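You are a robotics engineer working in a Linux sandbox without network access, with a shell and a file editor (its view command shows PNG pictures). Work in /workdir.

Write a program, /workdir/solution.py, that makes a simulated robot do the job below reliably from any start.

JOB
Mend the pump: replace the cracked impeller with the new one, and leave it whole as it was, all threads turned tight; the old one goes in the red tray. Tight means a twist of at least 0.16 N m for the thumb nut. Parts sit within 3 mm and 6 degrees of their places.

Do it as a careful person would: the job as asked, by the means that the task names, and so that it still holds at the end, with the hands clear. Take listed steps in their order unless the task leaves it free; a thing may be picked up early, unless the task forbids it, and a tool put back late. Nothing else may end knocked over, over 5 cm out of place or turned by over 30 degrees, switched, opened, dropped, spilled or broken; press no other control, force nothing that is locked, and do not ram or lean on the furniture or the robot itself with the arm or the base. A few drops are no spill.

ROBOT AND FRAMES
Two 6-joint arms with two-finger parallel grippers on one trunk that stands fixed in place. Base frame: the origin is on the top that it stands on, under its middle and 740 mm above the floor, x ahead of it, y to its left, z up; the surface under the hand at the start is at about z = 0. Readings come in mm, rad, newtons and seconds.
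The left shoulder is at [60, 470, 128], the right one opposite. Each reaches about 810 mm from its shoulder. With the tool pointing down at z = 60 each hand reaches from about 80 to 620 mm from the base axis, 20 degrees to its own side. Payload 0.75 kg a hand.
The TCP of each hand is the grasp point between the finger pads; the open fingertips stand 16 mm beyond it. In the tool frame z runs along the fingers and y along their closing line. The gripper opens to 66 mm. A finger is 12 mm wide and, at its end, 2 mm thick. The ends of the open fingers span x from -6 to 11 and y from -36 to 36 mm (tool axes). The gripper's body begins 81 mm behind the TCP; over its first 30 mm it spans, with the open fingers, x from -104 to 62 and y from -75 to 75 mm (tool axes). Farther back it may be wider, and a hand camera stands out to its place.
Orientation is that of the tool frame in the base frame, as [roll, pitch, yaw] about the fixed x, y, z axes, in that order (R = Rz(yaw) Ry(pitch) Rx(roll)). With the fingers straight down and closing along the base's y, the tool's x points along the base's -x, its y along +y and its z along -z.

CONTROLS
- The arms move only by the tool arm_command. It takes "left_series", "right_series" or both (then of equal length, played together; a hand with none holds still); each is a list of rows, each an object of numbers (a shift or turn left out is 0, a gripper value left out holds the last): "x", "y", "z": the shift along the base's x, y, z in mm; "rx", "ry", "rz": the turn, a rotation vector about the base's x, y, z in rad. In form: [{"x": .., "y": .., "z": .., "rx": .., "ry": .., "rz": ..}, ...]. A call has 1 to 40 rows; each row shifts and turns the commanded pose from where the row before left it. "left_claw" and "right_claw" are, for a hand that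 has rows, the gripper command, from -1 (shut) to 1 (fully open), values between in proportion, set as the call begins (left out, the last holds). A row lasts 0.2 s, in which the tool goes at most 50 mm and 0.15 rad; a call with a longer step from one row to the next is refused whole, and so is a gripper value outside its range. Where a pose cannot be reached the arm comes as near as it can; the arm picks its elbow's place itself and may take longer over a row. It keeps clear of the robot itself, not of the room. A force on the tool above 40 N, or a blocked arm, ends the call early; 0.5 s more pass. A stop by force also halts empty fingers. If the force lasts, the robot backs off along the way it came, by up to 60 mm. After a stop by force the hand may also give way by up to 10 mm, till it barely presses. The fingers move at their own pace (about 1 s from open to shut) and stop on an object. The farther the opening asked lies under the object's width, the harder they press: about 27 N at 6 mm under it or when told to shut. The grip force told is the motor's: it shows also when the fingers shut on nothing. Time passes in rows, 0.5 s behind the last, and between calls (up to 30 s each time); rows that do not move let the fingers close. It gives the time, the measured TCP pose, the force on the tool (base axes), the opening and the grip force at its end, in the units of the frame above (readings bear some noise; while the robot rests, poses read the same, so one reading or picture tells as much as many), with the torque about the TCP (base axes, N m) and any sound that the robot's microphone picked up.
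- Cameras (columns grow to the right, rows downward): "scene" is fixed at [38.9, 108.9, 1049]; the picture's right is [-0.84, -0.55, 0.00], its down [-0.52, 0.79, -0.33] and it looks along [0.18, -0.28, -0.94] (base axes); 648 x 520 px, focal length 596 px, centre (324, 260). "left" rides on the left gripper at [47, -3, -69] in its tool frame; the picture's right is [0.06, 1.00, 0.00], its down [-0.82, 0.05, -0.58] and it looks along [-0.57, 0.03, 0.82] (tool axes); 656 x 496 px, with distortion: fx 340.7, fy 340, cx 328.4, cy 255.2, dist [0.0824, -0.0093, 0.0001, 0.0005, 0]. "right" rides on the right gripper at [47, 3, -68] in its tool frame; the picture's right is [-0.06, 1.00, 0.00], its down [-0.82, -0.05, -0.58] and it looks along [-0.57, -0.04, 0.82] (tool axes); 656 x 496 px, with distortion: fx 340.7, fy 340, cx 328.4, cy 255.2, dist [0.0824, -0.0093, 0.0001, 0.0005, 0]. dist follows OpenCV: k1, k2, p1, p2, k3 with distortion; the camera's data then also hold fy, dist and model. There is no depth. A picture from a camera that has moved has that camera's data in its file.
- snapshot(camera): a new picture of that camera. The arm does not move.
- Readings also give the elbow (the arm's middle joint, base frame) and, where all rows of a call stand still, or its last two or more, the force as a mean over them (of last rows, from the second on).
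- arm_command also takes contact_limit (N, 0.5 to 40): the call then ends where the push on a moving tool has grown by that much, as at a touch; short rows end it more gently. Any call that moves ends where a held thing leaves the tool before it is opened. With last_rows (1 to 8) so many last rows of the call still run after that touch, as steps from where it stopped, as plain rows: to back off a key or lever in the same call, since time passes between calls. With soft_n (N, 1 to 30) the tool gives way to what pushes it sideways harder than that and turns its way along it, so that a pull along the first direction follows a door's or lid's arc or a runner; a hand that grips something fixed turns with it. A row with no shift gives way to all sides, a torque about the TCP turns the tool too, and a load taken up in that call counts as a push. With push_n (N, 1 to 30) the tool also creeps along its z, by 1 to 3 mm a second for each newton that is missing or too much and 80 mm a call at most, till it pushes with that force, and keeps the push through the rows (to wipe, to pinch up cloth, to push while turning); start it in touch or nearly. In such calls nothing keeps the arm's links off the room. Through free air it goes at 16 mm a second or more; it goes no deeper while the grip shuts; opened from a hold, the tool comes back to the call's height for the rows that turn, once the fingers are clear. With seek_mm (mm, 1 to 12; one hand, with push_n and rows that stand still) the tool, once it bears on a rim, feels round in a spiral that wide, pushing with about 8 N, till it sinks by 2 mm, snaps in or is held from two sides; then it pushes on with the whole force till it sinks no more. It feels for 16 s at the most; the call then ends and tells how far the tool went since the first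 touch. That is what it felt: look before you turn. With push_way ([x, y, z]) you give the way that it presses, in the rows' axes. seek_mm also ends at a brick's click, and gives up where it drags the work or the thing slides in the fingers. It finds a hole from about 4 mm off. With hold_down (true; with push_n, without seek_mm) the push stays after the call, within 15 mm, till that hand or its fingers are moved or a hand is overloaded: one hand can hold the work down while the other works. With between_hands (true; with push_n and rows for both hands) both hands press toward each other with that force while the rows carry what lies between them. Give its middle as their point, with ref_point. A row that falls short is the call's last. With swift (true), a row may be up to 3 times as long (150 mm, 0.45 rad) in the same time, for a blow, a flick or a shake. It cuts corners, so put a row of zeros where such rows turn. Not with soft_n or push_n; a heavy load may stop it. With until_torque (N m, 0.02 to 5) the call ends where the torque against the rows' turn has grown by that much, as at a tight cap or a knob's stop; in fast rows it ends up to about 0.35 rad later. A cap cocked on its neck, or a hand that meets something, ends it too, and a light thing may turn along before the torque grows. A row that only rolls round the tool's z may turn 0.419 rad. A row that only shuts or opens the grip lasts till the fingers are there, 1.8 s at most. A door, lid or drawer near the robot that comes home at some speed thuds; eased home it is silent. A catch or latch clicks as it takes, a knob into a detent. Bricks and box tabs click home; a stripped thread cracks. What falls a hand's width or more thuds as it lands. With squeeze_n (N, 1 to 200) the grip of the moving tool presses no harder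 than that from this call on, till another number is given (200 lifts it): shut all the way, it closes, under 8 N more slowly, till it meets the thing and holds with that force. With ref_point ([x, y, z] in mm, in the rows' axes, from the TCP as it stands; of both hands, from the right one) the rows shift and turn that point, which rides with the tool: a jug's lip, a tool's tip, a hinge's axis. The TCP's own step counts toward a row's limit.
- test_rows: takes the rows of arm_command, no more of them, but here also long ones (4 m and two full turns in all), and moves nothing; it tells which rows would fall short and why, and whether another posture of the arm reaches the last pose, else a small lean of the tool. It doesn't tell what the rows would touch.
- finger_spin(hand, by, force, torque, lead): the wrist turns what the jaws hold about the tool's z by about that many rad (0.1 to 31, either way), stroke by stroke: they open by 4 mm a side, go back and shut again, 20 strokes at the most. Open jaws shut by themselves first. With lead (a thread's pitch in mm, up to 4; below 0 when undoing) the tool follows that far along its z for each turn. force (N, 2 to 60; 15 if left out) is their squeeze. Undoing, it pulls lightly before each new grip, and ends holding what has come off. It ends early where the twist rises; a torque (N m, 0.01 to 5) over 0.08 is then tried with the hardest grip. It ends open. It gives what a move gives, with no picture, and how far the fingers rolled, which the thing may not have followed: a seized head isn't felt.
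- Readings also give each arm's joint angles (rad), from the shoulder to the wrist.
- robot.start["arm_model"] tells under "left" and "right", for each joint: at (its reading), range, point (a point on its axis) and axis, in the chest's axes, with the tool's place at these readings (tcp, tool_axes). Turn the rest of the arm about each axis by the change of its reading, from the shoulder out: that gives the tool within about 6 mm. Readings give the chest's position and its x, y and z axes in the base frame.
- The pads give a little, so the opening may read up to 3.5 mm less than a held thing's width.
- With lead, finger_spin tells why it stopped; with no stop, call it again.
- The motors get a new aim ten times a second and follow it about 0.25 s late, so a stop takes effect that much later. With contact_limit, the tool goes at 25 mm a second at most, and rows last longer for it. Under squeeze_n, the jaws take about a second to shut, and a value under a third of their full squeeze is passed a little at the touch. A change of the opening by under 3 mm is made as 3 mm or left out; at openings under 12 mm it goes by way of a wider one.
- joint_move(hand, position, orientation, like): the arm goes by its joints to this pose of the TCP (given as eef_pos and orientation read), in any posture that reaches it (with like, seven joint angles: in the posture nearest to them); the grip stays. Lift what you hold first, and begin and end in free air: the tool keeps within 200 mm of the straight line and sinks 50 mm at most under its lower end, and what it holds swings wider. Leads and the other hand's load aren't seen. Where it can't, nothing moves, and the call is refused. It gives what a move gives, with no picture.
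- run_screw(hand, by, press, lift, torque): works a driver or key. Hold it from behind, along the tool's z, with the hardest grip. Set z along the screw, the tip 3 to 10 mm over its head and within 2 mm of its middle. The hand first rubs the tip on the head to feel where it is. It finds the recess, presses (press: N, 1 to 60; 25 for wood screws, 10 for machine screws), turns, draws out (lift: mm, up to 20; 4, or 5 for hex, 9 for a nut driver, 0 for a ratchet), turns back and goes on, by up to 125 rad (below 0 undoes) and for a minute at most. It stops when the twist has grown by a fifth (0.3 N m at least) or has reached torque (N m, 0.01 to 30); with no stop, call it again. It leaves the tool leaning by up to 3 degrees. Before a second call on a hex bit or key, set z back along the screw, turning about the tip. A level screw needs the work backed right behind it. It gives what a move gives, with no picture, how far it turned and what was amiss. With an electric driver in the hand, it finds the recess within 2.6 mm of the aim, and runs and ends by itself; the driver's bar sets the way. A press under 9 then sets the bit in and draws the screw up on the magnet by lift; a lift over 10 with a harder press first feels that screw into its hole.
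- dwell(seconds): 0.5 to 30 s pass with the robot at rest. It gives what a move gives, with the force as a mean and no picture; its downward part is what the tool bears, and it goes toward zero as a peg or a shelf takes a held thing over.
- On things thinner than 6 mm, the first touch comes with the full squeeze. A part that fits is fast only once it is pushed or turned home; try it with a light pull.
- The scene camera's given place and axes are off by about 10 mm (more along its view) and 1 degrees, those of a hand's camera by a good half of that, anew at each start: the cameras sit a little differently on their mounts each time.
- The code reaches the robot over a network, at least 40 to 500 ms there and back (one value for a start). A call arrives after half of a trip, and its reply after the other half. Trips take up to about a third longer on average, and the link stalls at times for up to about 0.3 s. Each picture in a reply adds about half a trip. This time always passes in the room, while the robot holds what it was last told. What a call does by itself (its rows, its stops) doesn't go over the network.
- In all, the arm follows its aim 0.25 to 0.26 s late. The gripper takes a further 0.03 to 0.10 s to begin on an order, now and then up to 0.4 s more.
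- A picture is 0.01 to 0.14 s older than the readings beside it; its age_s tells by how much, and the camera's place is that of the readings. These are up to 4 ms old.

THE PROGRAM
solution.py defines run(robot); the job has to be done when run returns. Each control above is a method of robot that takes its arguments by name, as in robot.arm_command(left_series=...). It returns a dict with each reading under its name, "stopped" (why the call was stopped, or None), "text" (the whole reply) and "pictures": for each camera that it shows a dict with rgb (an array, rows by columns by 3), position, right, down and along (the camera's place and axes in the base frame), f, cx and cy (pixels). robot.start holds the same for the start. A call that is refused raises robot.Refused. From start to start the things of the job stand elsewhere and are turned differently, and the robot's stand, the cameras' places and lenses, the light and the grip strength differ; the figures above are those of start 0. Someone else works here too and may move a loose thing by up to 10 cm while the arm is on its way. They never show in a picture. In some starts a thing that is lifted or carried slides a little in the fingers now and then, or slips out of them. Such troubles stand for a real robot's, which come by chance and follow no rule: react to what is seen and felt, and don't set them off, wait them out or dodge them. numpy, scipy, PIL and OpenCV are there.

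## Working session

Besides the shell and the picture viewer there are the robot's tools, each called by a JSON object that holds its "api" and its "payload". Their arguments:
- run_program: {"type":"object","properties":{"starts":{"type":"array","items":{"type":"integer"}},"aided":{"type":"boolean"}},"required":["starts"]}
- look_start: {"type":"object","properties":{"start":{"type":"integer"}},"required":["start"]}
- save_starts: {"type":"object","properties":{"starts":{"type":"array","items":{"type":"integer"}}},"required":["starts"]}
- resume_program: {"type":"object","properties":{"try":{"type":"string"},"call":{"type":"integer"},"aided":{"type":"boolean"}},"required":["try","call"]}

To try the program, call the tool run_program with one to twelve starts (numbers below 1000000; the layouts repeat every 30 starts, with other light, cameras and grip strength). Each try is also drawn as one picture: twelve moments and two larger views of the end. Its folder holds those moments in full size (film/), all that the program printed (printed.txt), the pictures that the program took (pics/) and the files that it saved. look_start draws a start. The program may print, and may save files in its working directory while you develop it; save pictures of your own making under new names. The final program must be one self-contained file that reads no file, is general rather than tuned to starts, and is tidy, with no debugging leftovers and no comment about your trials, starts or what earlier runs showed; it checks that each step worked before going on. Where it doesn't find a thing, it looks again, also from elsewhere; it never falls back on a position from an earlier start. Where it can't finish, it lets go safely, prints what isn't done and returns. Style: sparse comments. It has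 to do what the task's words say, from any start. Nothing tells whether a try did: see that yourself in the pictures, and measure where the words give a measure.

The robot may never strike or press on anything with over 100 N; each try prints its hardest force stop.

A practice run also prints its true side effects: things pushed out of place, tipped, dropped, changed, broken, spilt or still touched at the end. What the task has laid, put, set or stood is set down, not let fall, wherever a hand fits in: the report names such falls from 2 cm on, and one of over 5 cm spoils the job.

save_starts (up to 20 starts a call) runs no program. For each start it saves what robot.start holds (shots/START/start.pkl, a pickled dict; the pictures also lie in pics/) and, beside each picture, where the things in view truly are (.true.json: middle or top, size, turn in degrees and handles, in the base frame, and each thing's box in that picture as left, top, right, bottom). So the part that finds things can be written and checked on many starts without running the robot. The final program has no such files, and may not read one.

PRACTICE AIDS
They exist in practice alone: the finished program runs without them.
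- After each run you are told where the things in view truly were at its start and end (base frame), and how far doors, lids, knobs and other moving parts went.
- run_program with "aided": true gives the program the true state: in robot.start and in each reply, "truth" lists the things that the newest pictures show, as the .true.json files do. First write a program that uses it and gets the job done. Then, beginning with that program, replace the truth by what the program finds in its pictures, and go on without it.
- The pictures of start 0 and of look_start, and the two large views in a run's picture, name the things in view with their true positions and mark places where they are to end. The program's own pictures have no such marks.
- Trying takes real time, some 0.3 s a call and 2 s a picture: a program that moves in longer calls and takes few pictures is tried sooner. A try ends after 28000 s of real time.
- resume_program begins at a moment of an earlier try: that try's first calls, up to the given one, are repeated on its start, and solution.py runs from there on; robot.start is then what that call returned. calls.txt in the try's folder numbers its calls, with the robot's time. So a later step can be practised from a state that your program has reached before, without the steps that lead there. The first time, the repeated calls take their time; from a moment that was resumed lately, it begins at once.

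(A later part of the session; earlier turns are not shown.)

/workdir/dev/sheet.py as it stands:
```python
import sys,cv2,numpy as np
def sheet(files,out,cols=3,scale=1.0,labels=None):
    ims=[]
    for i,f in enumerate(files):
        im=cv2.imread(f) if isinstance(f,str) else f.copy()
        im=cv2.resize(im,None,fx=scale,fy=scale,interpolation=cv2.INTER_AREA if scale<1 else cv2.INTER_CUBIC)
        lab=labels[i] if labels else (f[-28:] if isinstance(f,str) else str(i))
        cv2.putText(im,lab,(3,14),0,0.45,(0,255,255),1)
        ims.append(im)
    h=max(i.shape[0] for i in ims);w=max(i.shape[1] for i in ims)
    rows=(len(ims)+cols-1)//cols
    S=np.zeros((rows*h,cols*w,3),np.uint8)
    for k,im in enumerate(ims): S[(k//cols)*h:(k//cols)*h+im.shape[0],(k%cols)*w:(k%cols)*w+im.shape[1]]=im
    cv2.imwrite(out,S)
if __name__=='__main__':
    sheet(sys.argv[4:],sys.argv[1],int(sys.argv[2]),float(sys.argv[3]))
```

View /workdir/dev/a1.png

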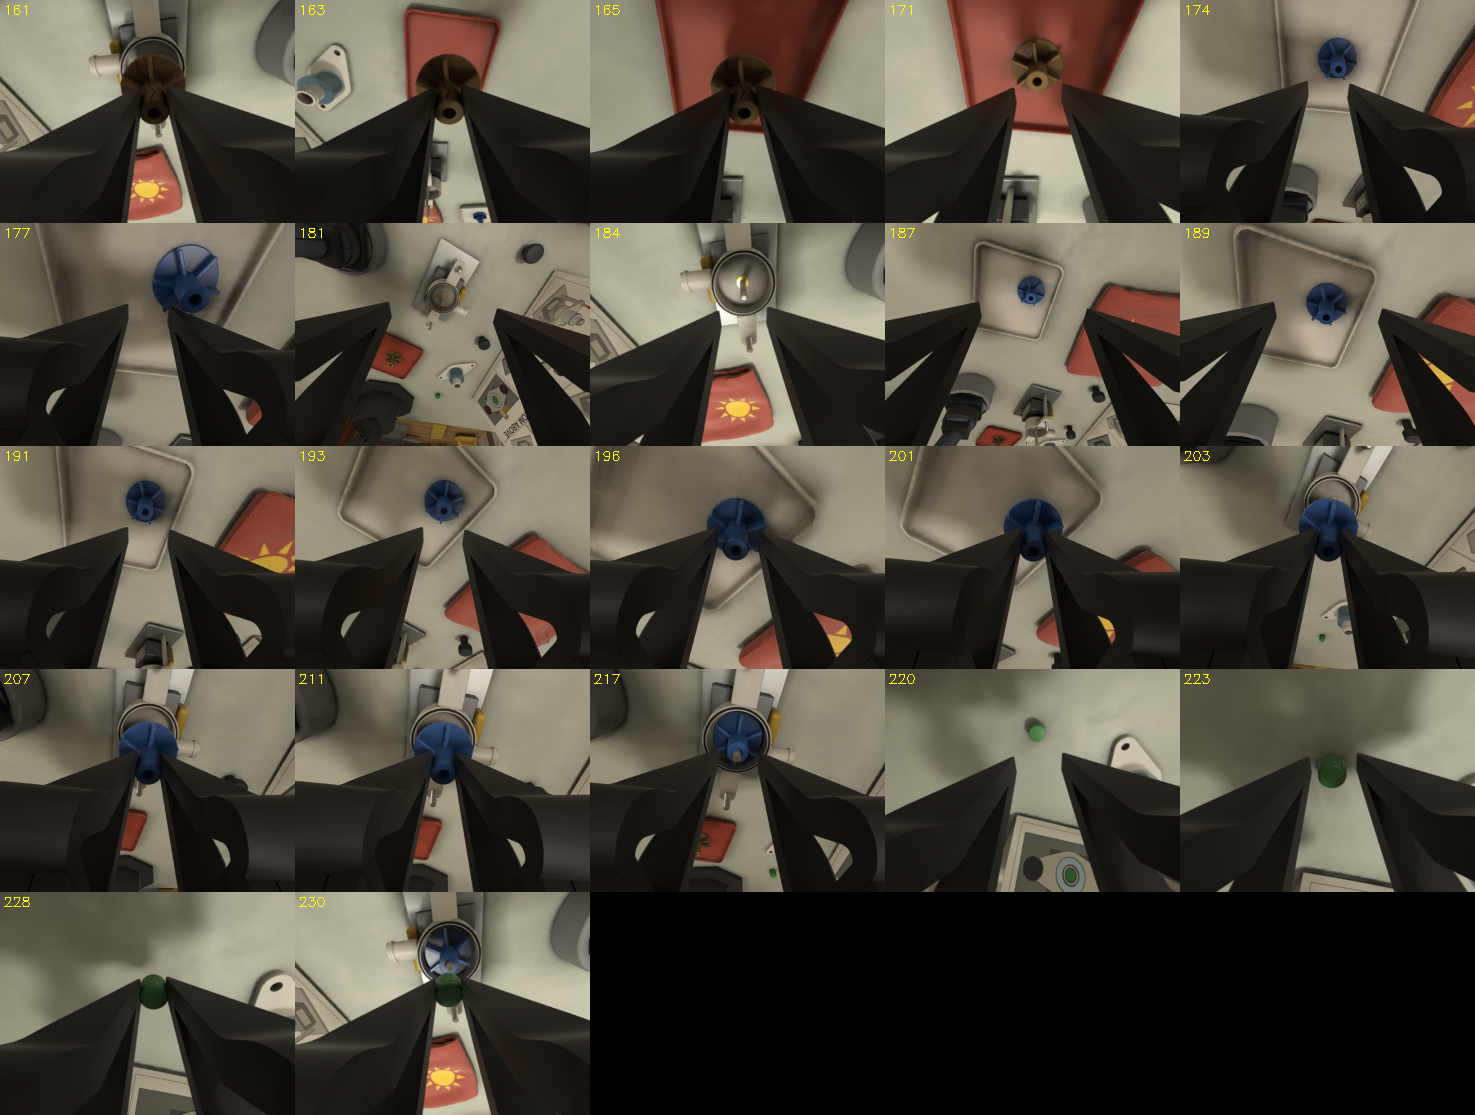

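View /workdir/dev/a2.png

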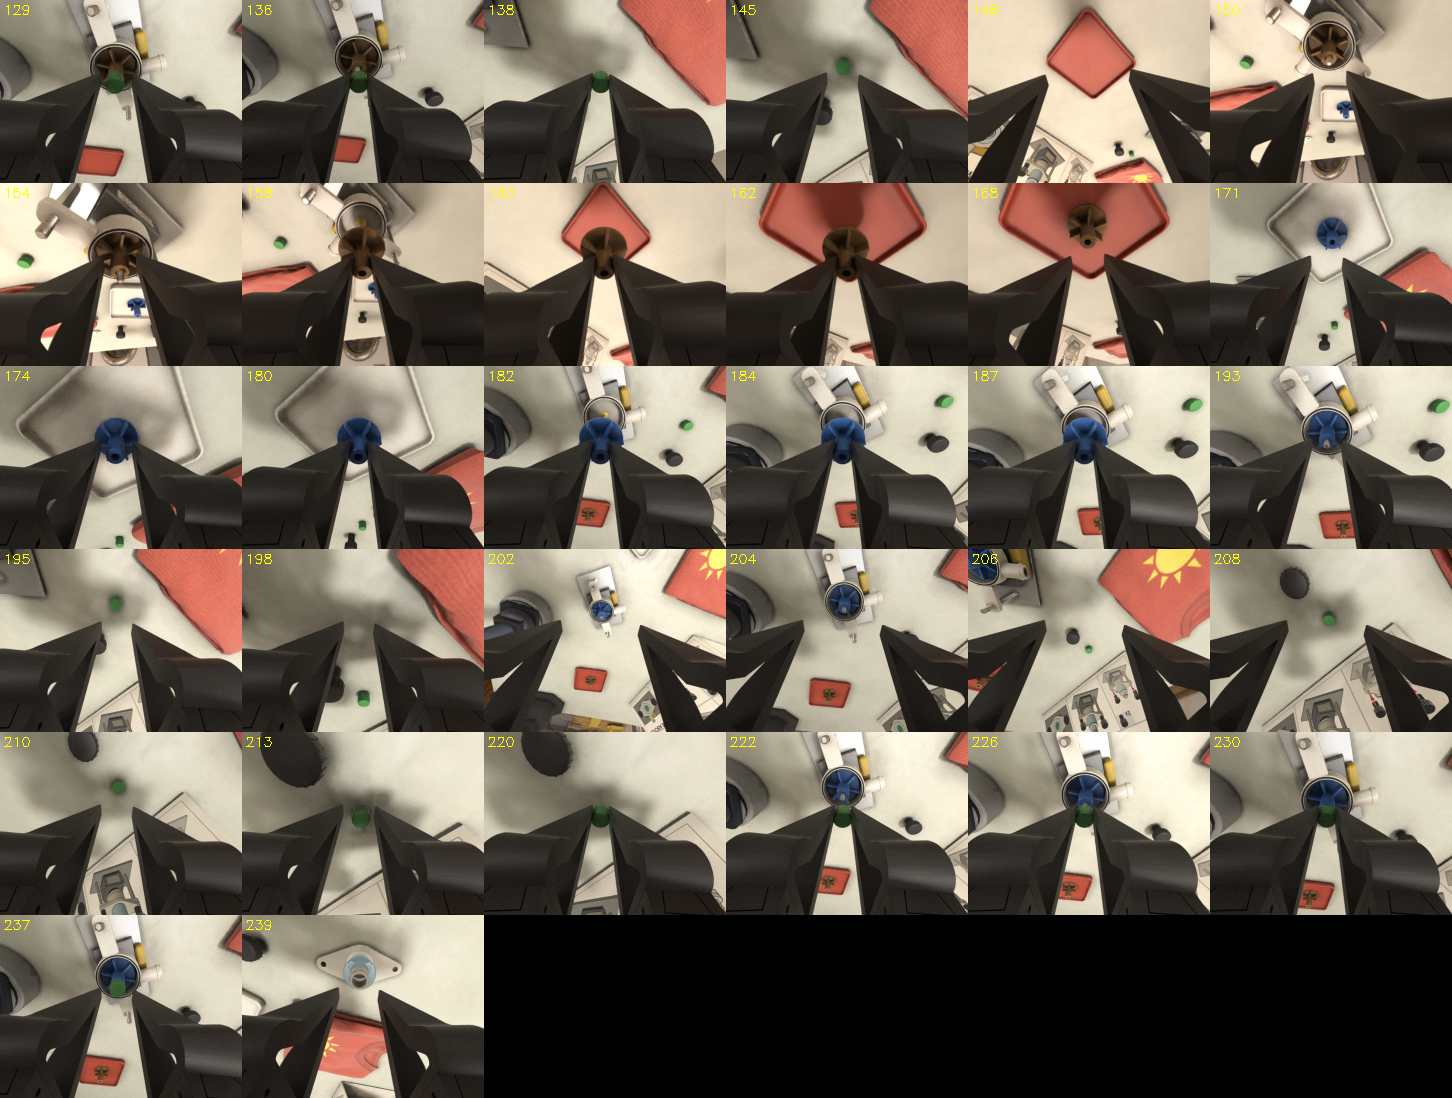

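{"api": "run_program", "payload": {"starts": [210,211,212,213,214,215,216,217,218]}}

```text
start 210: the program ran to its end; ended at 699 s after 446 calls; force stops 0; side effects: none; picture: runs/070_start210/film.png
truly, at the start (base frame, mm): drain pump middle [171.0, -21.0, 49.0], turned -135.0 degrees; new impeller middle [246.0, 227.0, 20.0], turned 174.0 degrees; pump cover middle [167.0, -17.0, 100.0], turned -135.0 degrees; shaft cap middle [167.0, -17.0, 96.0], turned -135.0 degrees; thumb nut middle [204.0, 19.0, 93.0], turned -135.0 degrees; thumb nut middle [131.0, -54.0, 93.0], turned -135.0 degrees; red tray top [219.0, -236.0, 4.0], turned -61.0 degrees; red tray middle [219.0, -236.0, 7.0], turned -61.0 degrees; spares tray middle [246.0, 227.0, 7.0], turned -96.0 degrees; pump leaflet middle [602.0, -228.0, 133.0], turned -88.0 degrees; small red t-shirt middle [446.0, 204.0, 11.0], its own corners (two of the hem, then the upper outer ends) [[555.0, 231.0, 12.0], [555.0, 157.0, 8.0], [476.0, 138.0, 9.0], [474.0, 269.0, 11.0]], the middle of its top edge [558.0, 209.0, 8.0], 27% lying open
truly, at the end (base frame, mm): drain pump middle [171.0, -20.0, 49.0], turned -136.0 degrees; pump cover middle [167.0, -15.0, 100.0], turned -136.0 degrees; shaft cap middle [167.0, -16.0, 96.0], turned -136.0 degrees; thumb nut middle [204.0, 20.0, 93.0], turned 120.0 degrees; thumb nut middle [130.0, -52.0, 93.0], turned 118.0 degrees; cracked impeller middle [220.0, -237.0, 20.0], turned -156.0 degrees; red tray top [219.0, -236.0, 4.0], turned -61.0 degrees; red tray middle [219.0, -236.0, 7.0], turned -61.0 degrees; spares tray middle [246.0, 227.0, 7.0], turned -96.0 degrees; small red t-shirt middle [446.0, 204.0, 11.0], its own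 corners (two of the hem, then the upper outer ends) [[555.0, 231.0, 12.0], [555.0, 157.0, 8.0], [476.0, 138.0, 9.0], [474.0, 269.0, 11.0]], the middle of its top edge [558.0, 209.0, 8.0], 27% lying open
Thumb nut tightened with 0.31 N m.
Thumb nut tightened with 0.34 N m.

start 211: the program ran to its end; ended at 738 s after 469 calls; force stops 0; side effects: none; picture: runs/070_start211/film.png
truly, at the start (base frame, mm): drain pump middle [138.0, 18.0, 49.0], turned -83.0 degrees; new impeller middle [67.0, 267.0, 20.0], turned -170.0 degrees; pump cover middle [133.0, 17.0, 100.0], turned -83.0 degrees; shaft cap middle [133.0, 17.0, 96.0], turned -83.0 degrees; thumb nut middle [127.0, 69.0, 93.0], turned -83.0 degrees; thumb nut middle [139.0, -35.0, 93.0], turned -83.0 degrees; red tray top [92.0, -146.0, 4.0], turned -87.0 degrees; pump leaflet middle [450.0, -120.0, 133.0], turned -90.0 degrees; small red t-shirt middle [296.0, 254.0, 11.0], its own corners (two of the hem, then the upper outer ends) [[405.0, 281.0, 12.0], [405.0, 207.0, 8.0], [326.0, 188.0, 9.0], [324.0, 319.0, 11.0]], the middle of its top edge [408.0, 259.0, 8.0], 27% lying open; red tray middle [92.0, -146.0, 7.0], turned -87.0 degrees; spares tray middle [67.0, 267.0, 7.0], turned -80.0 degrees
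truly, at the end (base frame, mm): drain pump middle [134.0, 25.0, 49.0], turned -89.0 degrees; pump cover middle [129.0, 26.0, 100.0], turned -89.0 degrees; shaft cap middle [129.0, 25.0, 96.0], turned -89.0 degrees; thumb nut middle [127.0, 77.0, 93.0], turned 173.0 degrees; thumb nut middle [130.0, -27.0, 93.0], turned 54.0 degrees; cracked impeller middle [90.0, -148.0, 20.0], turned -81.0 degrees; red tray top [92.0, -146.0, 4.0], turned -87.0 degrees; small red t-shirt middle [296.0, 254.0, 11.0], its own corners (two of the hem, then the upper outer ends) [[405.0, 281.0, 12.0], [405.0, 207.0, 8.0], [326.0, 188.0, 9.0], [324.0, 319.0, 11.0]], the middle of its top edge [408.0, 259.0, 8.0], 27% lying open; spares tray middle [67.0, 267.0, 7.0], turned -80.0 degrees; red tray middle [92.0, -146.0, 7.0], turned -87.0 degrees; pump leaflet middle [450.0, -120.0, 133.0], turned -90.0 degrees
Thumb nut tightened with 0.36 N m.
Thumb nut tightened with 0.43 N m.

start 212: the program ran to its end; ended at 717 s after 436 calls; force stops 0; side effects: none; picture: runs/070_start212/film.png
truly, at the start (base frame, mm): drain pump middle [193.0, -31.0, 49.0], turned 114.0 degrees; new impeller middle [99.0, -258.0, 20.0], turned -24.0 degrees; pump cover middle [197.0, -29.0, 100.0], turned 114.0 degrees; thumb nut middle [218.0, -76.0, 93.0], turned 114.0 degrees; thumb nut middle [176.0, 19.0, 93.0], turned 114.0 degrees; red tray top [135.0, 172.0, 4.0], turned 88.0 degrees; red tray middle [135.0, 172.0, 7.0], turned 88.0 degrees; spares tray middle [99.0, -258.0, 7.0], turned 66.0 degrees
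truly, at the end (base frame, mm): drain pump middle [195.0, -29.0, 49.0], turned 114.0 degrees; pump cover middle [201.0, -26.0, 100.0], turned 114.0 degrees; thumb nut middle [221.0, -74.0, 93.0], turned 4.0 degrees; thumb nut middle [178.0, 21.0, 93.0], turned 9.0 degrees; cracked impeller middle [136.0, 173.0, 20.0], turned 113.0 degrees; red tray top [135.0, 172.0, 4.0], turned 88.0 degrees; spares tray middle [99.0, -258.0, 7.0], turned 66.0 degrees; red tray middle [135.0, 172.0, 7.0], turned 88.0 degrees; small red t-shirt middle [-96.0, -254.0, 11.0], its own corners (two of the hem, then the upper outer ends) [[-205.0, -281.0, 12.0], [-205.0, -207.0, 8.0], [-126.0, -188.0, 9.0], [-124.0, -319.0, 11.0]], the middle of its top edge [-208.0, -259.0, 8.0], 27% lying open
Thumb nut tightened with 0.31 N m.
Thumb nut tightened with 0.33 N m.

start 213: the program ran to its end; ended at 756 s after 417 calls; force stops 0; side effects: none; picture: runs/070_start213/film.png
truly, at the start (base frame, mm): drain pump middle [207.0, 58.0, 49.0], turned -49.0 degrees; new impeller middle [206.0, 281.0, 20.0], turned -162.0 degrees; pump cover middle [203.0, 55.0, 100.0], turned -49.0 degrees; shaft cap middle [203.0, 55.0, 96.0], turned -49.0 degrees; thumb nut middle [169.0, 94.0, 93.0], turned -49.0 degrees; thumb nut middle [237.0, 15.0, 93.0], turned -49.0 degrees; red tray top [169.0, -221.0, 4.0], turned -51.0 degrees; small red t-shirt middle [396.0, 254.0, 11.0], its own corners (two of the hem, then the upper outer ends) [[505.0, 281.0, 12.0], [505.0, 207.0, 8.0], [426.0, 188.0, 9.0], [424.0, 319.0, 11.0]], the middle of its top edge [508.0, 259.0, 8.0], 27% lying open; spares tray middle [206.0, 281.0, 7.0], turned -72.0 degrees; pump leaflet middle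 [555.0, -123.0, 133.0], turned -89.0 degrees; red tray middle [169.0, -221.0, 7.0], turned -51.0 degrees
truly, at the end (base frame, mm): drain pump middle [225.0, 59.0, 49.0], turned -59.0 degrees; new impeller middle [220.0, 57.0, 73.0], turned 121.0 degrees; pump cover middle [220.0, 55.0, 100.0], turned -59.0 degrees; shaft cap middle [220.0, 56.0, 96.0], turned -59.0 degrees; thumb nut middle [193.0, 100.0, 93.0], turned -162.0 degrees; thumb nut middle [247.0, 12.0, 93.0], turned -163.0 degrees; cracked impeller middle [166.0, -221.0, 20.0], turned -54.0 degrees; red tray top [169.0, -221.0, 4.0], turned -51.0 degrees; spares tray middle [206.0, 281.0, 7.0], turned -72.0 degrees; red tray middle [169.0, -221.0, 7.0], turned -51.0 degrees; small red t-shirt middle [396.0, 254.0, 11.0], its own corners (two of the hem, then the upper outer ends) [[505.0, 281.0, 12.0], [505.0, 207.0, 8.0], [426.0, 188.0, 9.0], [424.0, 319.0, 11.0]], the middle of its top edge [508.0, 259.0, 8.0], 27% lying open
Thumb nut tightened with 0.35 N m.
Thumb nut tightened with 0.31 N m.

start 214: the program ran to its end; ended at 785 s after 478 calls; force stops 0; side effects: none; picture: runs/070_start214/film.png
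truly, at the start (base frame, mm): drain pump middle [152.0, 55.0, 49.0], turned -96.0 degrees; new impeller middle [209.0, 290.0, 20.0], turned -167.0 degrees; pump cover middle [147.0, 55.0, 100.0], turned -96.0 degrees; thumb nut middle [153.0, 107.0, 93.0], turned -96.0 degrees; thumb nut middle [141.0, 4.0, 93.0], turned -96.0 degrees; red tray top [234.0, -198.0, 4.0], turned -84.0 degrees; pump leaflet middle [550.0, -120.0, 133.0], turned -90.0 degrees; small red t-shirt middle [396.0, 254.0, 11.0], its own corners (two of the hem, then the upper outer ends) [[505.0, 281.0, 12.0], [505.0, 207.0, 8.0], [426.0, 188.0, 9.0], [424.0, 319.0, 11.0]], the middle of its top edge [508.0, 259.0, 8.0], 27% lying open; red tray middle [234.0, -198.0, 7.0], turned -84.0 degrees; spares tray middle [209.0, 290.0, 7.0], turned -77.0 degrees
truly, at the end (base frame, mm): drain pump middle [158.0, 51.0, 49.0], turned -102.0 degrees; pump cover middle [153.0, 51.0, 100.0], turned -102.0 degrees; thumb nut middle [164.0, 103.0, 93.0], turned 150.0 degrees; thumb nut middle [142.0, 2.0, 93.0], turned 17.0 degrees; cracked impeller middle [234.0, -199.0, 20.0], turned -120.0 degrees; red tray top [234.0, -198.0, 4.0], turned -84.0 degrees; spares tray middle [209.0, 290.0, 7.0], turned -77.0 degrees; red tray middle [234.0, -198.0, 7.0], turned -84.0 degrees; small red t-shirt middle [396.0, 254.0, 11.0], its own corners (two of the hem, then the upper outer ends) [[505.0, 281.0, 12.0], [505.0, 207.0, 8.0], [426.0, 188.0, 9.0], [424.0, 319.0, 11.0]], the middle of its top edge [508.0, 259.0, 8.0], 27% lying open
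Thumb nut tightened with 0.35 N m.
Thumb nut tightened with 0.36 N m.

start 215: the program ran to its end; ended at 686 s after 447 calls; force stops 0; side effects: none; picture: runs/070_start215/film.png
truly, at the start (base frame, mm): drain pump middle [254.0, 71.0, 49.0], turned -87.0 degrees; new impeller middle [239.0, 336.0, 20.0], turned 180.0 degrees; pump cover middle [249.0, 71.0, 100.0], turned -87.0 degrees; shaft cap middle [249.0, 71.0, 96.0], turned -87.0 degrees; thumb nut middle [246.0, 123.0, 93.0], turned -87.0 degrees; thumb nut middle [251.0, 19.0, 93.0], turned -87.0 degrees; red tray top [272.0, -222.0, 4.0], turned -102.0 degrees; red tray middle [272.0, -222.0, 7.0], turned -102.0 degrees; small red t-shirt middle [446.0, 254.0, 11.0], its own corners (two of the hem, then the upper outer ends) [[555.0, 281.0, 12.0], [555.0, 207.0, 8.0], [476.0, 188.0, 9.0], [474.0, 319.0, 11.0]], the middle of its top edge [558.0, 259.0, 8.0], 27% lying open; spares tray middle [239.0, 336.0, 7.0], turned -90.0 degrees; pump leaflet middle [604.0, -101.0, 133.0], turned -89.0 degrees
truly, at the end (base frame, mm): drain pump middle [237.0, 70.0, 49.0], turned -84.0 degrees; pump cover middle [232.0, 70.0, 100.0], turned -84.0 degrees; shaft cap middle [232.0, 69.0, 96.0], turned -83.0 degrees; thumb nut middle [227.0, 121.0, 93.0], turned 170.0 degrees; thumb nut middle [238.0, 18.0, 93.0], turned 172.0 degrees; cracked impeller middle [268.0, -221.0, 20.0], turned -105.0 degrees; red tray top [272.0, -222.0, 4.0], turned -102.0 degrees; spares tray middle [239.0, 336.0, 7.0], turned -90.0 degrees; red tray middle [272.0, -222.0, 7.0], turned -102.0 degrees; small red t-shirt middle [446.0, 254.0, 11.0], its own corners (two of the hem, then the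 upper outer ends) [[555.0, 281.0, 12.0], [555.0, 207.0, 8.0], [476.0, 188.0, 9.0], [474.0, 319.0, 11.0]], the middle of its top edge [558.0, 259.0, 8.0], 27% lying open
Thumb nut tightened with 0.37 N m.
Thumb nut tightened with 0.35 N m.

start 216: the program ran to its end; ended at 686 s after 426 calls; force stops 0; side effects: none; picture: runs/070_start216/film.png
truly, at the start (base frame, mm): drain pump middle [125.0, 38.0, 49.0], turned -73.0 degrees; new impeller middle [178.0, 293.0, 20.0], turned -144.0 degrees; pump cover middle [120.0, 37.0, 100.0], turned -73.0 degrees; thumb nut middle [104.0, 86.0, 93.0], turned -73.0 degrees; thumb nut middle [135.0, -13.0, 93.0], turned -73.0 degrees; red tray top [235.0, -200.0, 4.0], turned -90.0 degrees; pump leaflet middle [553.0, -128.0, 133.0], turned -90.0 degrees; small red t-shirt middle [396.0, 254.0, 11.0], its own corners (two of the hem, then the upper outer ends) [[505.0, 281.0, 12.0], [505.0, 207.0, 8.0], [426.0, 188.0, 9.0], [424.0, 319.0, 11.0]], the middle of its top edge [508.0, 259.0, 8.0], 27% lying open; red tray middle [235.0, -200.0, 7.0], turned -90.0 degrees; spares tray middle [178.0, 293.0, 7.0], turned -54.0 degrees
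truly, at the end (base frame, mm): drain pump middle [127.0, 36.0, 49.0], turned -73.0 degrees; pump cover middle [122.0, 33.0, 100.0], turned -73.0 degrees; thumb nut middle [107.0, 84.0, 93.0], turned 180.0 degrees; thumb nut middle [137.0, -16.0, 93.0], turned -178.0 degrees; cracked impeller middle [235.0, -201.0, 20.0], turned -102.0 degrees; red tray top [235.0, -200.0, 4.0], turned -90.0 degrees; spares tray middle [178.0, 293.0, 7.0], turned -54.0 degrees; red tray middle [235.0, -200.0, 7.0], turned -90.0 degrees; small red t-shirt middle [396.0, 254.0, 11.0], its own corners (two of the hem, then the upper outer ends) [[505.0, 281.0, 12.0], [505.0, 207.0, 8.0], [426.0, 188.0, 9.0], [424.0, 319.0, 11.0]], the middle of its top edge [508.0, 259.0, 8.0], 27% lying open
Thumb nut tightened with 0.33 N m.
Thumb nut tightened with 0.40 N m.

start 217: the program ran to its end; ended at 792 s after 486 calls; force stops 0; side effects: none; picture: runs/070_start217/film.png
truly, at the start (base frame, mm): drain pump middle [151.0, 42.0, 49.0], turned -30.0 degrees; new impeller middle [167.0, 230.0, 20.0], turned 175.0 degrees; pump cover middle [149.0, 38.0, 100.0], turned -30.0 degrees; thumb nut middle [104.0, 64.0, 93.0], turned -30.0 degrees; thumb nut middle [194.0, 12.0, 93.0], turned -30.0 degrees; red tray top [184.0, -260.0, 4.0], turned -72.0 degrees; pump leaflet middle [550.0, -170.0, 133.0], turned -90.0 degrees; red tray middle [184.0, -260.0, 7.0], turned -72.0 degrees; small red t-shirt middle [396.0, 204.0, 11.0], its own corners (two of the hem, then the upper outer ends) [[505.0, 231.0, 12.0], [505.0, 157.0, 8.0], [426.0, 138.0, 9.0], [424.0, 269.0, 11.0]], the middle of its top edge [508.0, 209.0, 8.0], 27% lying open; spares tray middle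 [167.0, 230.0, 7.0], turned -95.0 degrees
truly, at the end (base frame, mm): drain pump middle [153.0, 42.0, 49.0], turned -30.0 degrees; new impeller middle [150.0, 38.0, 73.0], turned 150.0 degrees; pump cover middle [150.0, 37.0, 100.0], turned -29.0 degrees; shaft cap middle [150.0, 37.0, 96.0], turned -19.0 degrees; thumb nut middle [105.0, 63.0, 93.0], turned 50.0 degrees; thumb nut middle [195.0, 11.0, 93.0], turned -133.0 degrees; cracked impeller middle [184.0, -260.0, 20.0], turned -54.0 degrees; red tray top [184.0, -260.0, 4.0], turned -72.0 degrees; red tray middle [184.0, -260.0, 7.0], turned -72.0 degrees; spares tray middle [167.0, 230.0, 7.0], turned -95.0 degrees; small red t-shirt middle [396.0, 204.0, 11.0], its own corners (two of the hem, then the upper outer ends) [[505.0, 231.0, 12.0], [505.0, 157.0, 8.0], [426.0, 138.0, 9.0], [424.0, 269.0, 11.0]], the middle of its top edge [508.0, 209.0, 8.0], 27% lying open; pump leaflet middle [550.0, -170.0, 133.0], turned -90.0 degrees
Trouble: the left arm was stopped.
Trouble: the thumb nut is not where it was.
Thumb nut tightened with 0.39 N m.
Thumb nut tightened with 0.32 N m.

start 218: the program ran to its end; ended at 697 s after 446 calls; force stops 0; side effects: none; picture: runs/070_start218/film.png
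truly, at the start (base frame, mm): drain pump middle [249.0, 13.0, 49.0], turned -89.0 degrees; new impeller middle [188.0, 334.0, 20.0], turned 160.0 degrees; pump cover middle [243.0, 12.0, 100.0], turned -89.0 degrees; shaft cap middle [243.0, 12.0, 96.0], turned -89.0 degrees; thumb nut middle [242.0, 64.0, 93.0], turned -89.0 degrees; thumb nut middle [245.0, -40.0, 93.0], turned -89.0 degrees; red tray top [213.0, -183.0, 4.0], turned -88.0 degrees; red tray middle [213.0, -183.0, 7.0], turned -88.0 degrees; pump leaflet middle [551.0, -129.0, 133.0], turned -90.0 degrees; small red t-shirt middle [396.0, 254.0, 11.0], its own corners (two of the hem, then the upper outer ends) [[505.0, 281.0, 12.0], [505.0, 207.0, 8.0], [426.0, 188.0, 9.0], [424.0, 319.0, 11.0]], the middle of its top edge [508.0, 259.0, 8.0], 27% lying open; spares tray middle [188.0, 334.0, 7.0], turned -110.0 degrees
truly, at the end (base frame, mm): drain pump middle [251.0, 13.0, 49.0], turned -86.0 degrees; pump cover middle [246.0, 13.0, 100.0], turned -86.0 degrees; shaft cap middle [246.0, 13.0, 96.0], turned -86.0 degrees; thumb nut middle [243.0, 65.0, 93.0], turned 168.0 degrees; thumb nut middle [250.0, -39.0, 93.0], turned 164.0 degrees; cracked impeller middle [212.0, -178.0, 20.0], turned -96.0 degrees; red tray top [213.0, -183.0, 4.0], turned -88.0 degrees; spares tray middle [188.0, 334.0, 7.0], turned -110.0 degrees; small red t-shirt middle [396.0, 254.0, 11.0], its own corners (two of the hem, then the upper outer ends) [[505.0, 281.0, 12.0], [505.0, 207.0, 8.0], [426.0, 188.0, 9.0], [424.0, 319.0, 11.0]], the middle of its top edge [508.0, 259.0, 8.0], 27% lying open; red tray middle [213.0, -183.0, 7.0], turned -88.0 degrees
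Thumb nut tightened with 0.36 N m.
Thumb nut tightened with 0.37 N m.
```

{"api": "run_program", "payload": {"starts": [219,220,221,222,223,224,225,226,227]}}

```text
start 219: the program ran to its end; ended at 722 s after 479 calls; force stops 0; side effects: none; picture: runs/071_start219/film.png
truly, at the start (base frame, mm): drain pump middle [141.0, -64.0, 49.0], turned -95.0 degrees; new impeller middle [119.0, 205.0, 20.0], turned 176.0 degrees; pump cover middle [136.0, -63.0, 100.0], turned -95.0 degrees; thumb nut middle [140.0, -11.0, 93.0], turned -95.0 degrees; thumb nut middle [132.0, -115.0, 93.0], turned -95.0 degrees; red tray top [142.0, -269.0, 4.0], turned -85.0 degrees; red tray middle [142.0, -269.0, 7.0], turned -85.0 degrees; pump leaflet middle [502.0, -188.0, 133.0], turned -89.0 degrees; small red t-shirt middle [346.0, 204.0, 11.0], its own corners (two of the hem, then the upper outer ends) [[455.0, 231.0, 12.0], [455.0, 157.0, 8.0], [376.0, 138.0, 9.0], [374.0, 269.0, 11.0]], the middle of its top edge [458.0, 209.0, 8.0], 27% lying open
truly, at the end (base frame, mm): drain pump middle [144.0, -64.0, 49.0], turned -95.0 degrees; new impeller middle [138.0, -64.0, 73.0], turned 146.0 degrees; pump cover middle [138.0, -64.0, 100.0], turned -95.0 degrees; shaft cap middle [139.0, -64.0, 96.0], turned -94.0 degrees; thumb nut middle [143.0, -12.0, 93.0], turned 162.0 degrees; thumb nut middle [135.0, -116.0, 93.0], turned 169.0 degrees; cracked impeller middle [140.0, -269.0, 20.0], turned -104.0 degrees; red tray top [142.0, -269.0, 4.0], turned -85.0 degrees; red tray middle [142.0, -269.0, 7.0], turned -85.0 degrees; spares tray middle [119.0, 205.0, 7.0], turned -94.0 degrees; small red t-shirt middle [346.0, 204.0, 11.0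], its own corners (two of the hem, then the upper outer ends) [[455.0, 231.0, 12.0], [455.0, 157.0, 8.0], [376.0, 138.0, 9.0], [374.0, 269.0, 11.0]], the middle of its top edge [458.0, 209.0, 8.0], 27% lying open; pump leaflet middle [502.0, -188.0, 133.0], turned -89.0 degrees
Thumb nut tightened with 0.35 N m.
Thumb nut tightened with 0.35 N m.

start 220: the program ran to its end; ended at 679 s after 406 calls; force stops 0; side effects: none; picture: runs/071_start220/film.png
truly, at the start (base frame, mm): drain pump middle [219.0, -61.0, 49.0], turned -53.0 degrees; new impeller middle [93.0, 233.0, 20.0], turned -167.0 degrees; pump cover middle [215.0, -64.0, 100.0], turned -53.0 degrees; thumb nut middle [184.0, -23.0, 93.0], turned -53.0 degrees; thumb nut middle [246.0, -106.0, 93.0], turned -53.0 degrees; red tray top [77.0, -275.0, 4.0], turned -89.0 degrees; pump leaflet middle [451.0, -159.0, 133.0], turned -89.0 degrees; red tray middle [77.0, -275.0, 7.0], turned -89.0 degrees; small red t-shirt middle [296.0, 204.0, 11.0], its own corners (two of the hem, then the upper outer ends) [[405.0, 231.0, 12.0], [405.0, 157.0, 8.0], [326.0, 138.0, 9.0], [324.0, 269.0, 11.0]], the middle of its top edge [408.0, 209.0, 8.0], 27% lying open
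truly, at the end (base frame, mm): drain pump middle [218.0, -61.0, 49.0], turned -54.0 degrees; new impeller middle [214.0, -63.0, 73.0], turned -174.0 degrees; pump cover middle [213.0, -64.0, 100.0], turned -53.0 degrees; thumb nut middle [183.0, -21.0, 93.0], turned -168.0 degrees; thumb nut middle [244.0, -106.0, 93.0], turned -158.0 degrees; cracked impeller middle [81.0, -275.0, 20.0], turned -33.0 degrees; red tray top [77.0, -275.0, 4.0], turned -89.0 degrees; red tray middle [77.0, -275.0, 7.0], turned -89.0 degrees; spares tray middle [93.0, 233.0, 7.0], turned -77.0 degrees; small red t-shirt middle [296.0, 204.0, 11.0], its own corners (two of the hem, then the upper outer ends) [[405.0, 231.0, 12.0], [405.0, 157.0, 8.0], [326.0, 138.0, 9.0], [324.0, 269.0, 11.0]], the middle of its top edge [408.0, 209.0, 8.0], 27% lying open; pump leaflet middle [451.0, -159.0, 133.0], turned -89.0 degrees
Thumb nut tightened with 0.42 N m.
Thumb nut tightened with 0.31 N m.

start 221: the program ran to its end; ended at 717 s after 433 calls; force stops 0; side effects: none; picture: runs/071_start221/film.png
truly, at the start (base frame, mm): drain pump middle [224.0, 85.0, 49.0], turned -77.0 degrees; new impeller middle [203.0, 274.0, 20.0], turned -155.0 degrees; pump cover middle [219.0, 84.0, 100.0], turned -77.0 degrees; thumb nut middle [207.0, 135.0, 93.0], turned -77.0 degrees; thumb nut middle [230.0, 33.0, 93.0], turned -77.0 degrees; red tray top [204.0, -211.0, 4.0], turned -65.0 degrees; pump leaflet middle [551.0, -151.0, 133.0], turned -89.0 degrees; small red t-shirt middle [396.0, 254.0, 11.0], its own corners (two of the hem, then the upper outer ends) [[505.0, 281.0, 12.0], [505.0, 207.0, 8.0], [426.0, 188.0, 9.0], [424.0, 319.0, 11.0]], the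 middle of its top edge [508.0, 259.0, 8.0], 27% lying open; red tray middle [204.0, -211.0, 7.0], turned -65.0 degrees; spares tray middle [203.0, 274.0, 7.0], turned -65.0 degrees
truly, at the end (base frame, mm): drain pump middle [217.0, 84.0, 49.0], turned -75.0 degrees; pump cover middle [212.0, 83.0, 100.0], turned -74.0 degrees; shaft cap middle [212.0, 83.0, 96.0], turned -80.0 degrees; thumb nut middle [198.0, 133.0, 93.0], turned 168.0 degrees; thumb nut middle [226.0, 33.0, 93.0], turned 175.0 degrees; cracked impeller middle [206.0, -211.0, 20.0], turned -92.0 degrees; red tray top [204.0, -211.0, 4.0], turned -65.0 degrees; spares tray middle [203.0, 274.0, 7.0], turned -65.0 degrees; red tray middle [204.0, -211.0, 7.0], turned -65.0 degrees; small red t-shirt middle [396.0, 254.0, 11.0], its own corners (two of the hem, then the upper outer ends) [[505.0, 281.0, 12.0], [505.0, 207.0, 8.0], [426.0, 188.0, 9.0], [424.0, 319.0, 11.0]], the middle of its top edge [508.0, 259.0, 8.0], 27% lying open; pump leaflet middle [551.0, -151.0, 133.0], turned -89.0 degrees
Thumb nut tightened with 0.35 N m.
Thumb nut tightened with 0.39 N m.

start 222: the program ran to its end; ended at 677 s after 425 calls; force stops 0; side effects: none; picture: runs/071_start222/film.png
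truly, at the start (base frame, mm): drain pump middle [167.0, 105.0, 49.0], turned -96.0 degrees; new impeller middle [211.0, 328.0, 20.0], turned 180.0 degrees; pump cover middle [161.0, 105.0, 100.0], turned -96.0 degrees; thumb nut middle [167.0, 157.0, 93.0], turned -96.0 degrees; thumb nut middle [156.0, 54.0, 93.0], turned -96.0 degrees; red tray top [167.0, -157.0, 4.0], turned -85.0 degrees; small red t-shirt middle [396.0, 254.0, 11.0], its own corners (two of the hem, then the upper outer ends) [[505.0, 281.0, 12.0], [505.0, 207.0, 8.0], [426.0, 188.0, 9.0], [424.0, 319.0, 11.0]], the middle of its top edge [508.0, 259.0, 8.0], 27% lying open; spares tray middle [211.0, 328.0, 7.0], turned -90.0 degrees; pump leaflet middle [550.0, -120.0, 133.0], turned -90.0 degrees; red tray middle [167.0, -157.0, 7.0], turned -85.0 degrees
truly, at the end (base frame, mm): drain pump middle [166.0, 103.0, 49.0], turned -95.0 degrees; pump cover middle [161.0, 104.0, 100.0], turned -95.0 degrees; shaft cap middle [161.0, 104.0, 96.0], turned -97.0 degrees; thumb nut middle [166.0, 156.0, 93.0], turned 159.0 degrees; thumb nut middle [156.0, 52.0, 93.0], turned 157.0 degrees; cracked impeller middle [168.0, -156.0, 20.0], turned -104.0 degrees; red tray top [168.0, -157.0, 4.0], turned -85.0 degrees; spares tray middle [211.0, 328.0, 7.0], turned -90.0 degrees; small red t-shirt middle [396.0, 254.0, 11.0], its own corners (two of the hem, then the upper outer ends) [[505.0, 281.0, 12.0], [505.0, 207.0, 8.0], [426.0, 188.0, 9.0], [424.0, 319.0, 11.0]], the middle of its top edge [508.0, 259.0, 8.0], 27% lying open; red tray middle [168.0, -157.0, 7.0], turned -85.0 degrees
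Thumb nut tightened with 0.38 N m.
Thumb nut tightened with 0.33 N m.

start 223: the program ran to its end; ended at 842 s after 454 calls; force stops 0; side effects: none; picture: runs/071_start223/film.png
truly, at the start (base frame, mm): drain pump middle [168.0, 13.0, 49.0], turned -112.0 degrees; new impeller middle [88.0, 237.0, 20.0], turned -164.0 degrees; pump cover middle [163.0, 15.0, 100.0], turned -112.0 degrees; thumb nut middle [182.0, 64.0, 93.0], turned -112.0 degrees; thumb nut middle [144.0, -33.0, 93.0], turned -112.0 degrees; red tray top [74.0, -190.0, 4.0], turned -68.0 degrees; pump leaflet middle [454.0, -166.0, 133.0], turned -89.0 degrees; small red t-shirt middle [296.0, 204.0, 11.0], its own corners (two of the hem, then the upper outer ends) [[405.0, 231.0, 12.0], [405.0, 157.0, 8.0], [326.0, 138.0, 9.0], [324.0, 269.0, 11.0]], the middle of its top edge [408.0, 209.0, 8.0], 27% lying open; red tray middle [74.0, -190.0, 7.0], turned -68.0 degrees; spares tray middle [88.0, 237.0, 7.0], turned -74.0 degrees
truly, at the end (base frame, mm): drain pump middle [167.0, 13.0, 49.0], turned -111.0 degrees; pump cover middle [162.0, 15.0, 100.0], turned -112.0 degrees; thumb nut middle [181.0, 64.0, 93.0], turned 148.0 degrees; thumb nut middle [143.0, -33.0, 93.0], turned 146.0 degrees; cracked impeller middle [72.0, -188.0, 20.0], turned -103.0 degrees; red tray top [74.0, -190.0, 4.0], turned -68.0 degrees; small red t-shirt middle [296.0, 204.0, 11.0], its own corners (two of the hem, then the upper outer ends) [[405.0, 231.0, 12.0], [405.0, 157.0, 8.0], [326.0, 138.0, 9.0], [324.0, 269.0, 11.0]], the middle of its top edge [408.0, 209.0, 8.0], 27% lying open; spares tray middle [88.0, 237.0, 7.0], turned -74.0 degrees; pump leaflet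 middle [454.0, -166.0, 133.0], turned -89.0 degrees; red tray middle [74.0, -190.0, 7.0], turned -68.0 degrees
Thumb nut tightened with 0.34 N m.
Thumb nut tightened with 0.32 N m.

start 224: the program ran to its end; ended at 771 s after 448 calls; force stops 0; side effects: none; picture: runs/071_start224/film.png
truly, at the start (base frame, mm): drain pump middle [230.0, -26.0, 49.0], turned -126.0 degrees; new impeller middle [211.0, 255.0, 20.0], turned -167.0 degrees; pump cover middle [226.0, -23.0, 100.0], turned -126.0 degrees; shaft cap middle [226.0, -23.0, 96.0], turned -126.0 degrees; thumb nut middle [256.0, 19.0, 93.0], turned -126.0 degrees; thumb nut middle [196.0, -65.0, 93.0], turned -126.0 degrees; red tray top [191.0, -265.0, 4.0], turned -101.0 degrees; pump leaflet middle [550.0, -170.0, 133.0], turned -90.0 degrees; small red t-shirt middle [396.0, 204.0, 11.0], its own corners (two of the hem, then the upper outer ends) [[505.0, 231.0, 12.0], [505.0, 157.0, 8.0], [426.0, 138.0, 9.0], [424.0, 269.0, 11.0]], the middle of its top edge [508.0, 209.0, 8.0], 27% lying open; red tray middle [191.0, -265.0, 7.0], turned -101.0 degrees; spares tray middle [211.0, 255.0, 7.0], turned -77.0 degrees
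truly, at the end (base frame, mm): drain pump middle [228.0, -23.0, 49.0], turned -126.0 degrees; pump cover middle [223.0, -20.0, 100.0], turned -126.0 degrees; shaft cap middle [224.0, -20.0, 96.0], turned -127.0 degrees; thumb nut middle [255.0, 22.0, 93.0], turned 128.0 degrees; thumb nut middle [193.0, -62.0, 93.0], turned 126.0 degrees; cracked impeller middle [193.0, -266.0, 20.0], turned -141.0 degrees; red tray top [192.0, -265.0, 4.0], turned -101.0 degrees; spares tray middle [211.0, 255.0, 7.0], turned -77.0 degrees; red tray middle [192.0, -265.0, 7.0], turned -101.0 degrees; small red t-shirt middle [396.0, 204.0, 11.0], its own corners (two of the hem, then the upper outer ends) [[505.0, 231.0, 12.0], [505.0, 157.0, 8.0], [426.0, 138.0, 9.0], [424.0, 269.0, 11.0]], the middle of its top edge [508.0, 209.0, 8.0], 27% lying open; pump leaflet middle [550.0, -170.0, 133.0], turned -90.0 degrees
Thumb nut tightened with 0.40 N m.
Thumb nut tightened with 0.36 N m.

start 225: the program ran to its end; ended at 737 s after 466 calls; force stops 0; side effects: none; picture: runs/071_start225/film.png
truly, at the start (base frame, mm): drain pump middle [126.0, 86.0, 49.0], turned -109.0 degrees; new impeller middle [203.0, 316.0, 20.0], turned -152.0 degrees; pump cover middle [121.0, 88.0, 100.0], turned -109.0 degrees; thumb nut middle [138.0, 137.0, 93.0], turned -109.0 degrees; thumb nut middle [104.0, 39.0, 93.0], turned -109.0 degrees; red tray top [195.0, -150.0, 4.0], turned -65.0 degrees; small red t-shirt middle [396.0, 254.0, 11.0], its own corners (two of the hem, then the upper outer ends) [[505.0, 281.0, 12.0], [505.0, 207.0, 8.0], [426.0, 188.0, 9.0], [424.0, 319.0, 11.0]], the middle of its top edge [508.0, 259.0, 8.0], 27% lying open;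 spares tray middle [203.0, 316.0, 7.0], turned -62.0 degrees; pump leaflet middle [552.0, -111.0, 133.0], turned -89.0 degrees; red tray middle [195.0, -150.0, 7.0], turned -65.0 degrees
truly, at the end (base frame, mm): drain pump middle [123.0, 83.0, 49.0], turned -105.0 degrees; new impeller middle [118.0, 85.0, 73.0], turned -167.0 degrees; pump cover middle [118.0, 84.0, 100.0], turned -106.0 degrees; shaft cap middle [118.0, 85.0, 96.0], turned -104.0 degrees; thumb nut middle [131.0, 135.0, 93.0], turned 143.0 degrees; thumb nut middle [104.0, 34.0, 93.0], turned 85.0 degrees; cracked impeller middle [190.0, -150.0, 20.0], turned -122.0 degrees; red tray top [195.0, -150.0, 4.0], turned -65.0 degrees; spares tray middle [203.0, 316.0, 7.0], turned -62.0 degrees; small red t-shirt middle [396.0, 254.0, 11.0], its own corners (two of the hem, then the upper outer ends) [[505.0, 281.0, 12.0], [505.0, 207.0, 8.0], [426.0, 188.0, 9.0], [424.0, 319.0, 11.0]], the middle of its top edge [508.0, 259.0, 8.0], 27% lying open; red tray middle [195.0, -150.0, 7.0], turned -65.0 degrees
Thumb nut tightened with 0.36 N m.
Thumb nut tightened with 0.36 N m.

start 226: the program ran to its end; ended at 765 s after 450 calls; force stops 0; side effects: none; picture: runs/071_start226/film.png
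truly, at the start (base frame, mm): drain pump middle [215.0, 19.0, 49.0], turned -27.0 degrees; new impeller middle [182.0, 269.0, 20.0], turned 151.0 degrees; pump cover middle [213.0, 14.0, 100.0], turned -27.0 degrees; shaft cap middle [213.0, 14.0, 96.0], turned -27.0 degrees; thumb nut middle [167.0, 38.0, 93.0], turned -27.0 degrees; thumb nut middle [259.0, -9.0, 93.0], turned -27.0 degrees; red tray top [202.0, -241.0, 4.0], turned -124.0 degrees; pump leaflet middle [550.0, -170.0, 133.0], turned -90.0 degrees; small red t-shirt middle [396.0, 204.0, 11.0], its own corners (two of the hem, then the upper outer ends) [[505.0, 231.0, 12.0], [505.0, 157.0, 8.0], [426.0, 138.0, 9.0], [424.0, 269.0, 11.0]], the middle of its top edge [508.0, 209.0, 8.0], 27% lying open; red tray middle [202.0, -241.0, 7.0], turned -124.0 degrees; spares tray middle [182.0, 269.0, 7.0], turned -119.0 degrees
truly, at the end (base frame, mm): drain pump middle [215.0, 19.0, 49.0], turned -26.0 degrees; pump cover middle [212.0, 13.0, 100.0], turned -26.0 degrees; shaft cap middle [212.0, 14.0, 96.0], turned -27.0 degrees; thumb nut middle [166.0, 37.0, 93.0], turned -133.0 degrees; thumb nut middle [259.0, -9.0, 93.0], turned -135.0 degrees; cracked impeller middle [200.0, -239.0, 20.0], turned -42.0 degrees; red tray top [202.0, -241.0, 4.0], turned -124.0 degrees; spares tray middle [182.0, 269.0, 7.0], turned -119.0 degrees; red tray middle [202.0, -241.0, 7.0], turned -124.0 degrees; small red t-shirt middle [396.0, 204.0, 11.0], its own corners (two of the hem, then the upper outer ends) [[505.0, 231.0, 12.0], [505.0, 157.0, 8.0], [426.0, 138.0, 9.0], [424.0, 269.0, 11.0]], the middle of its top edge [508.0, 209.0, 8.0], 27% lying open; pump leaflet middle [550.0, -170.0, 133.0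], turned -90.0 degrees
Thumb nut tightened with 0.33 N m.
Thumb nut tightened with 0.38 N m.

start 227: the program ran to its end; ended at 694 s after 439 calls; force stops 0; side effects: none; picture: runs/071_start227/film.png
truly, at the start (base frame, mm): drain pump middle [265.0, 58.0, 49.0], turned -60.0 degrees; new impeller middle [216.0, 257.0, 20.0], turned 177.0 degrees; pump cover middle [260.0, 55.0, 100.0], turned -60.0 degrees; thumb nut middle [234.0, 100.0, 93.0], turned -60.0 degrees; thumb nut middle [286.0, 10.0, 93.0], turned -60.0 degrees; red tray top [211.0, -211.0, 4.0], turned -129.0 degrees; small red t-shirt middle [396.0, 254.0, 11.0], its own corners (two of the hem, then the upper outer ends) [[505.0, 281.0, 12.0], [505.0, 207.0, 8.0], [426.0, 188.0, 9.0], [424.0, 319.0, 11.0]], the middle of its top edge [508.0, 259.0, 8.0], 27% lying open; pump leaflet middle [550.0, -120.0, 133.0], turned -90.0 degrees; spares tray middle [216.0, 257.0, 7.0], turned -93.0 degrees; red tray middle [211.0, -211.0, 7.0], turned -129.0 degrees
truly, at the end (base frame, mm): drain pump middle [269.0, 56.0, 49.0], turned -61.0 degrees; new impeller middle [265.0, 53.0, 73.0], turned 179.0 degrees; pump cover middle [264.0, 52.0, 100.0], turned -61.0 degrees; shaft cap middle [264.0, 53.0, 96.0], turned -56.0 degrees; thumb nut middle [239.0, 98.0, 93.0], turned -164.0 degrees; thumb nut middle [290.0, 8.0, 93.0], turned -169.0 degrees; cracked impeller middle [210.0, -211.0, 20.0], turned -68.0 degrees; red tray top [211.0, -211.0, 4.0], turned -129.0 degrees; spares tray middle [216.0, 257.0, 7.0], turned -93.0 degrees; red tray middle [211.0, -211.0, 7.0], turned -129.0 degrees; small red t-shirt middle [396.0, 254.0, 11.0], its own corners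 (two of the hem, then the upper outer ends) [[505.0, 281.0, 12.0], [505.0, 207.0, 8.0], [426.0, 188.0, 9.0], [424.0, 319.0, 11.0]], the middle of its top edge [508.0, 259.0, 8.0], 27% lying open
Thumb nut tightened with 0.33 N m.
Thumb nut tightened with 0.31 N m.
```

```bash
cd /workdir/dev; ls ../runs/070_start217/film | tail -5; grep -n joint_move ../runs/070_start217/calls.txt; cat > endm.py <<'E'
import glob,os,cv2
from sheet import sheet
ds=sorted(glob.glob('/workdir/runs/069_start*')+glob.glob('/workdir/runs/07[01]_start*'))
ims=[];ims2=[]
for d in ds:
    F=sorted(glob.glob(d+'/pics/*.png'),key=lambda f:int(os.path.basename(f).split('_')[0]))
    ims.append(cv2.resize(cv2.imread(F[-1]),(246,186),interpolation=cv2.INTER_AREA))
    G=sorted(glob.glob(d+'/film/*'))
    im=cv2.imread(G[-1]); h,w=im.shape[:2]
    ims2.append(cv2.resize(im,(296,int(296*h/w)),interpolation=cv2.INTER_AREA))
sheet(ims,'a1.png',6,1,[d[-3:] for d in ds])
sheet(ims2,'a2.png',6,1,[d[-3:] for d in ds])
print(G)
E
python endm.py
```

```text
07_324s.png
08_445s.png
09_615s.png
10_684s.png
11_792s.png
1:1 1.8 s joint_move
2:2 3.6 s joint_move
10:10 18.6 s joint_move
17:17 34.0 s joint_move
142:142 275.9 s joint_move
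186:186 347.4 s joint_move
211:211 384.9 s joint_move
300:300 511.9 s joint_move
392:392 653.4 s joint_move
486:486 791.5 s joint_move
['/workdir/runs/071_start227/film/00_0s.png', '/workdir/runs/071_start227/film/01_24s.png', '/workdir/runs/071_start227/film/02_61s.png', '/workdir/runs/071_start227/film/03_93s.png', '/workdir/runs/071_start227/film/04_126s.png', '/workdir/runs/071_start227/film/05_159s.png', '/workdir/runs/071_start227/film/06_220s.png', '/workdir/runs/071_start227/film/07_278s.png', '/workdir/runs/071_start227/film/08_348s.png', '/workdir/runs/071_start227/film/09_432s.png', '/workdir/runs/071_start227/film/10_576s.png', '/workdir/runs/071_start227/film/11_694s.png']
```

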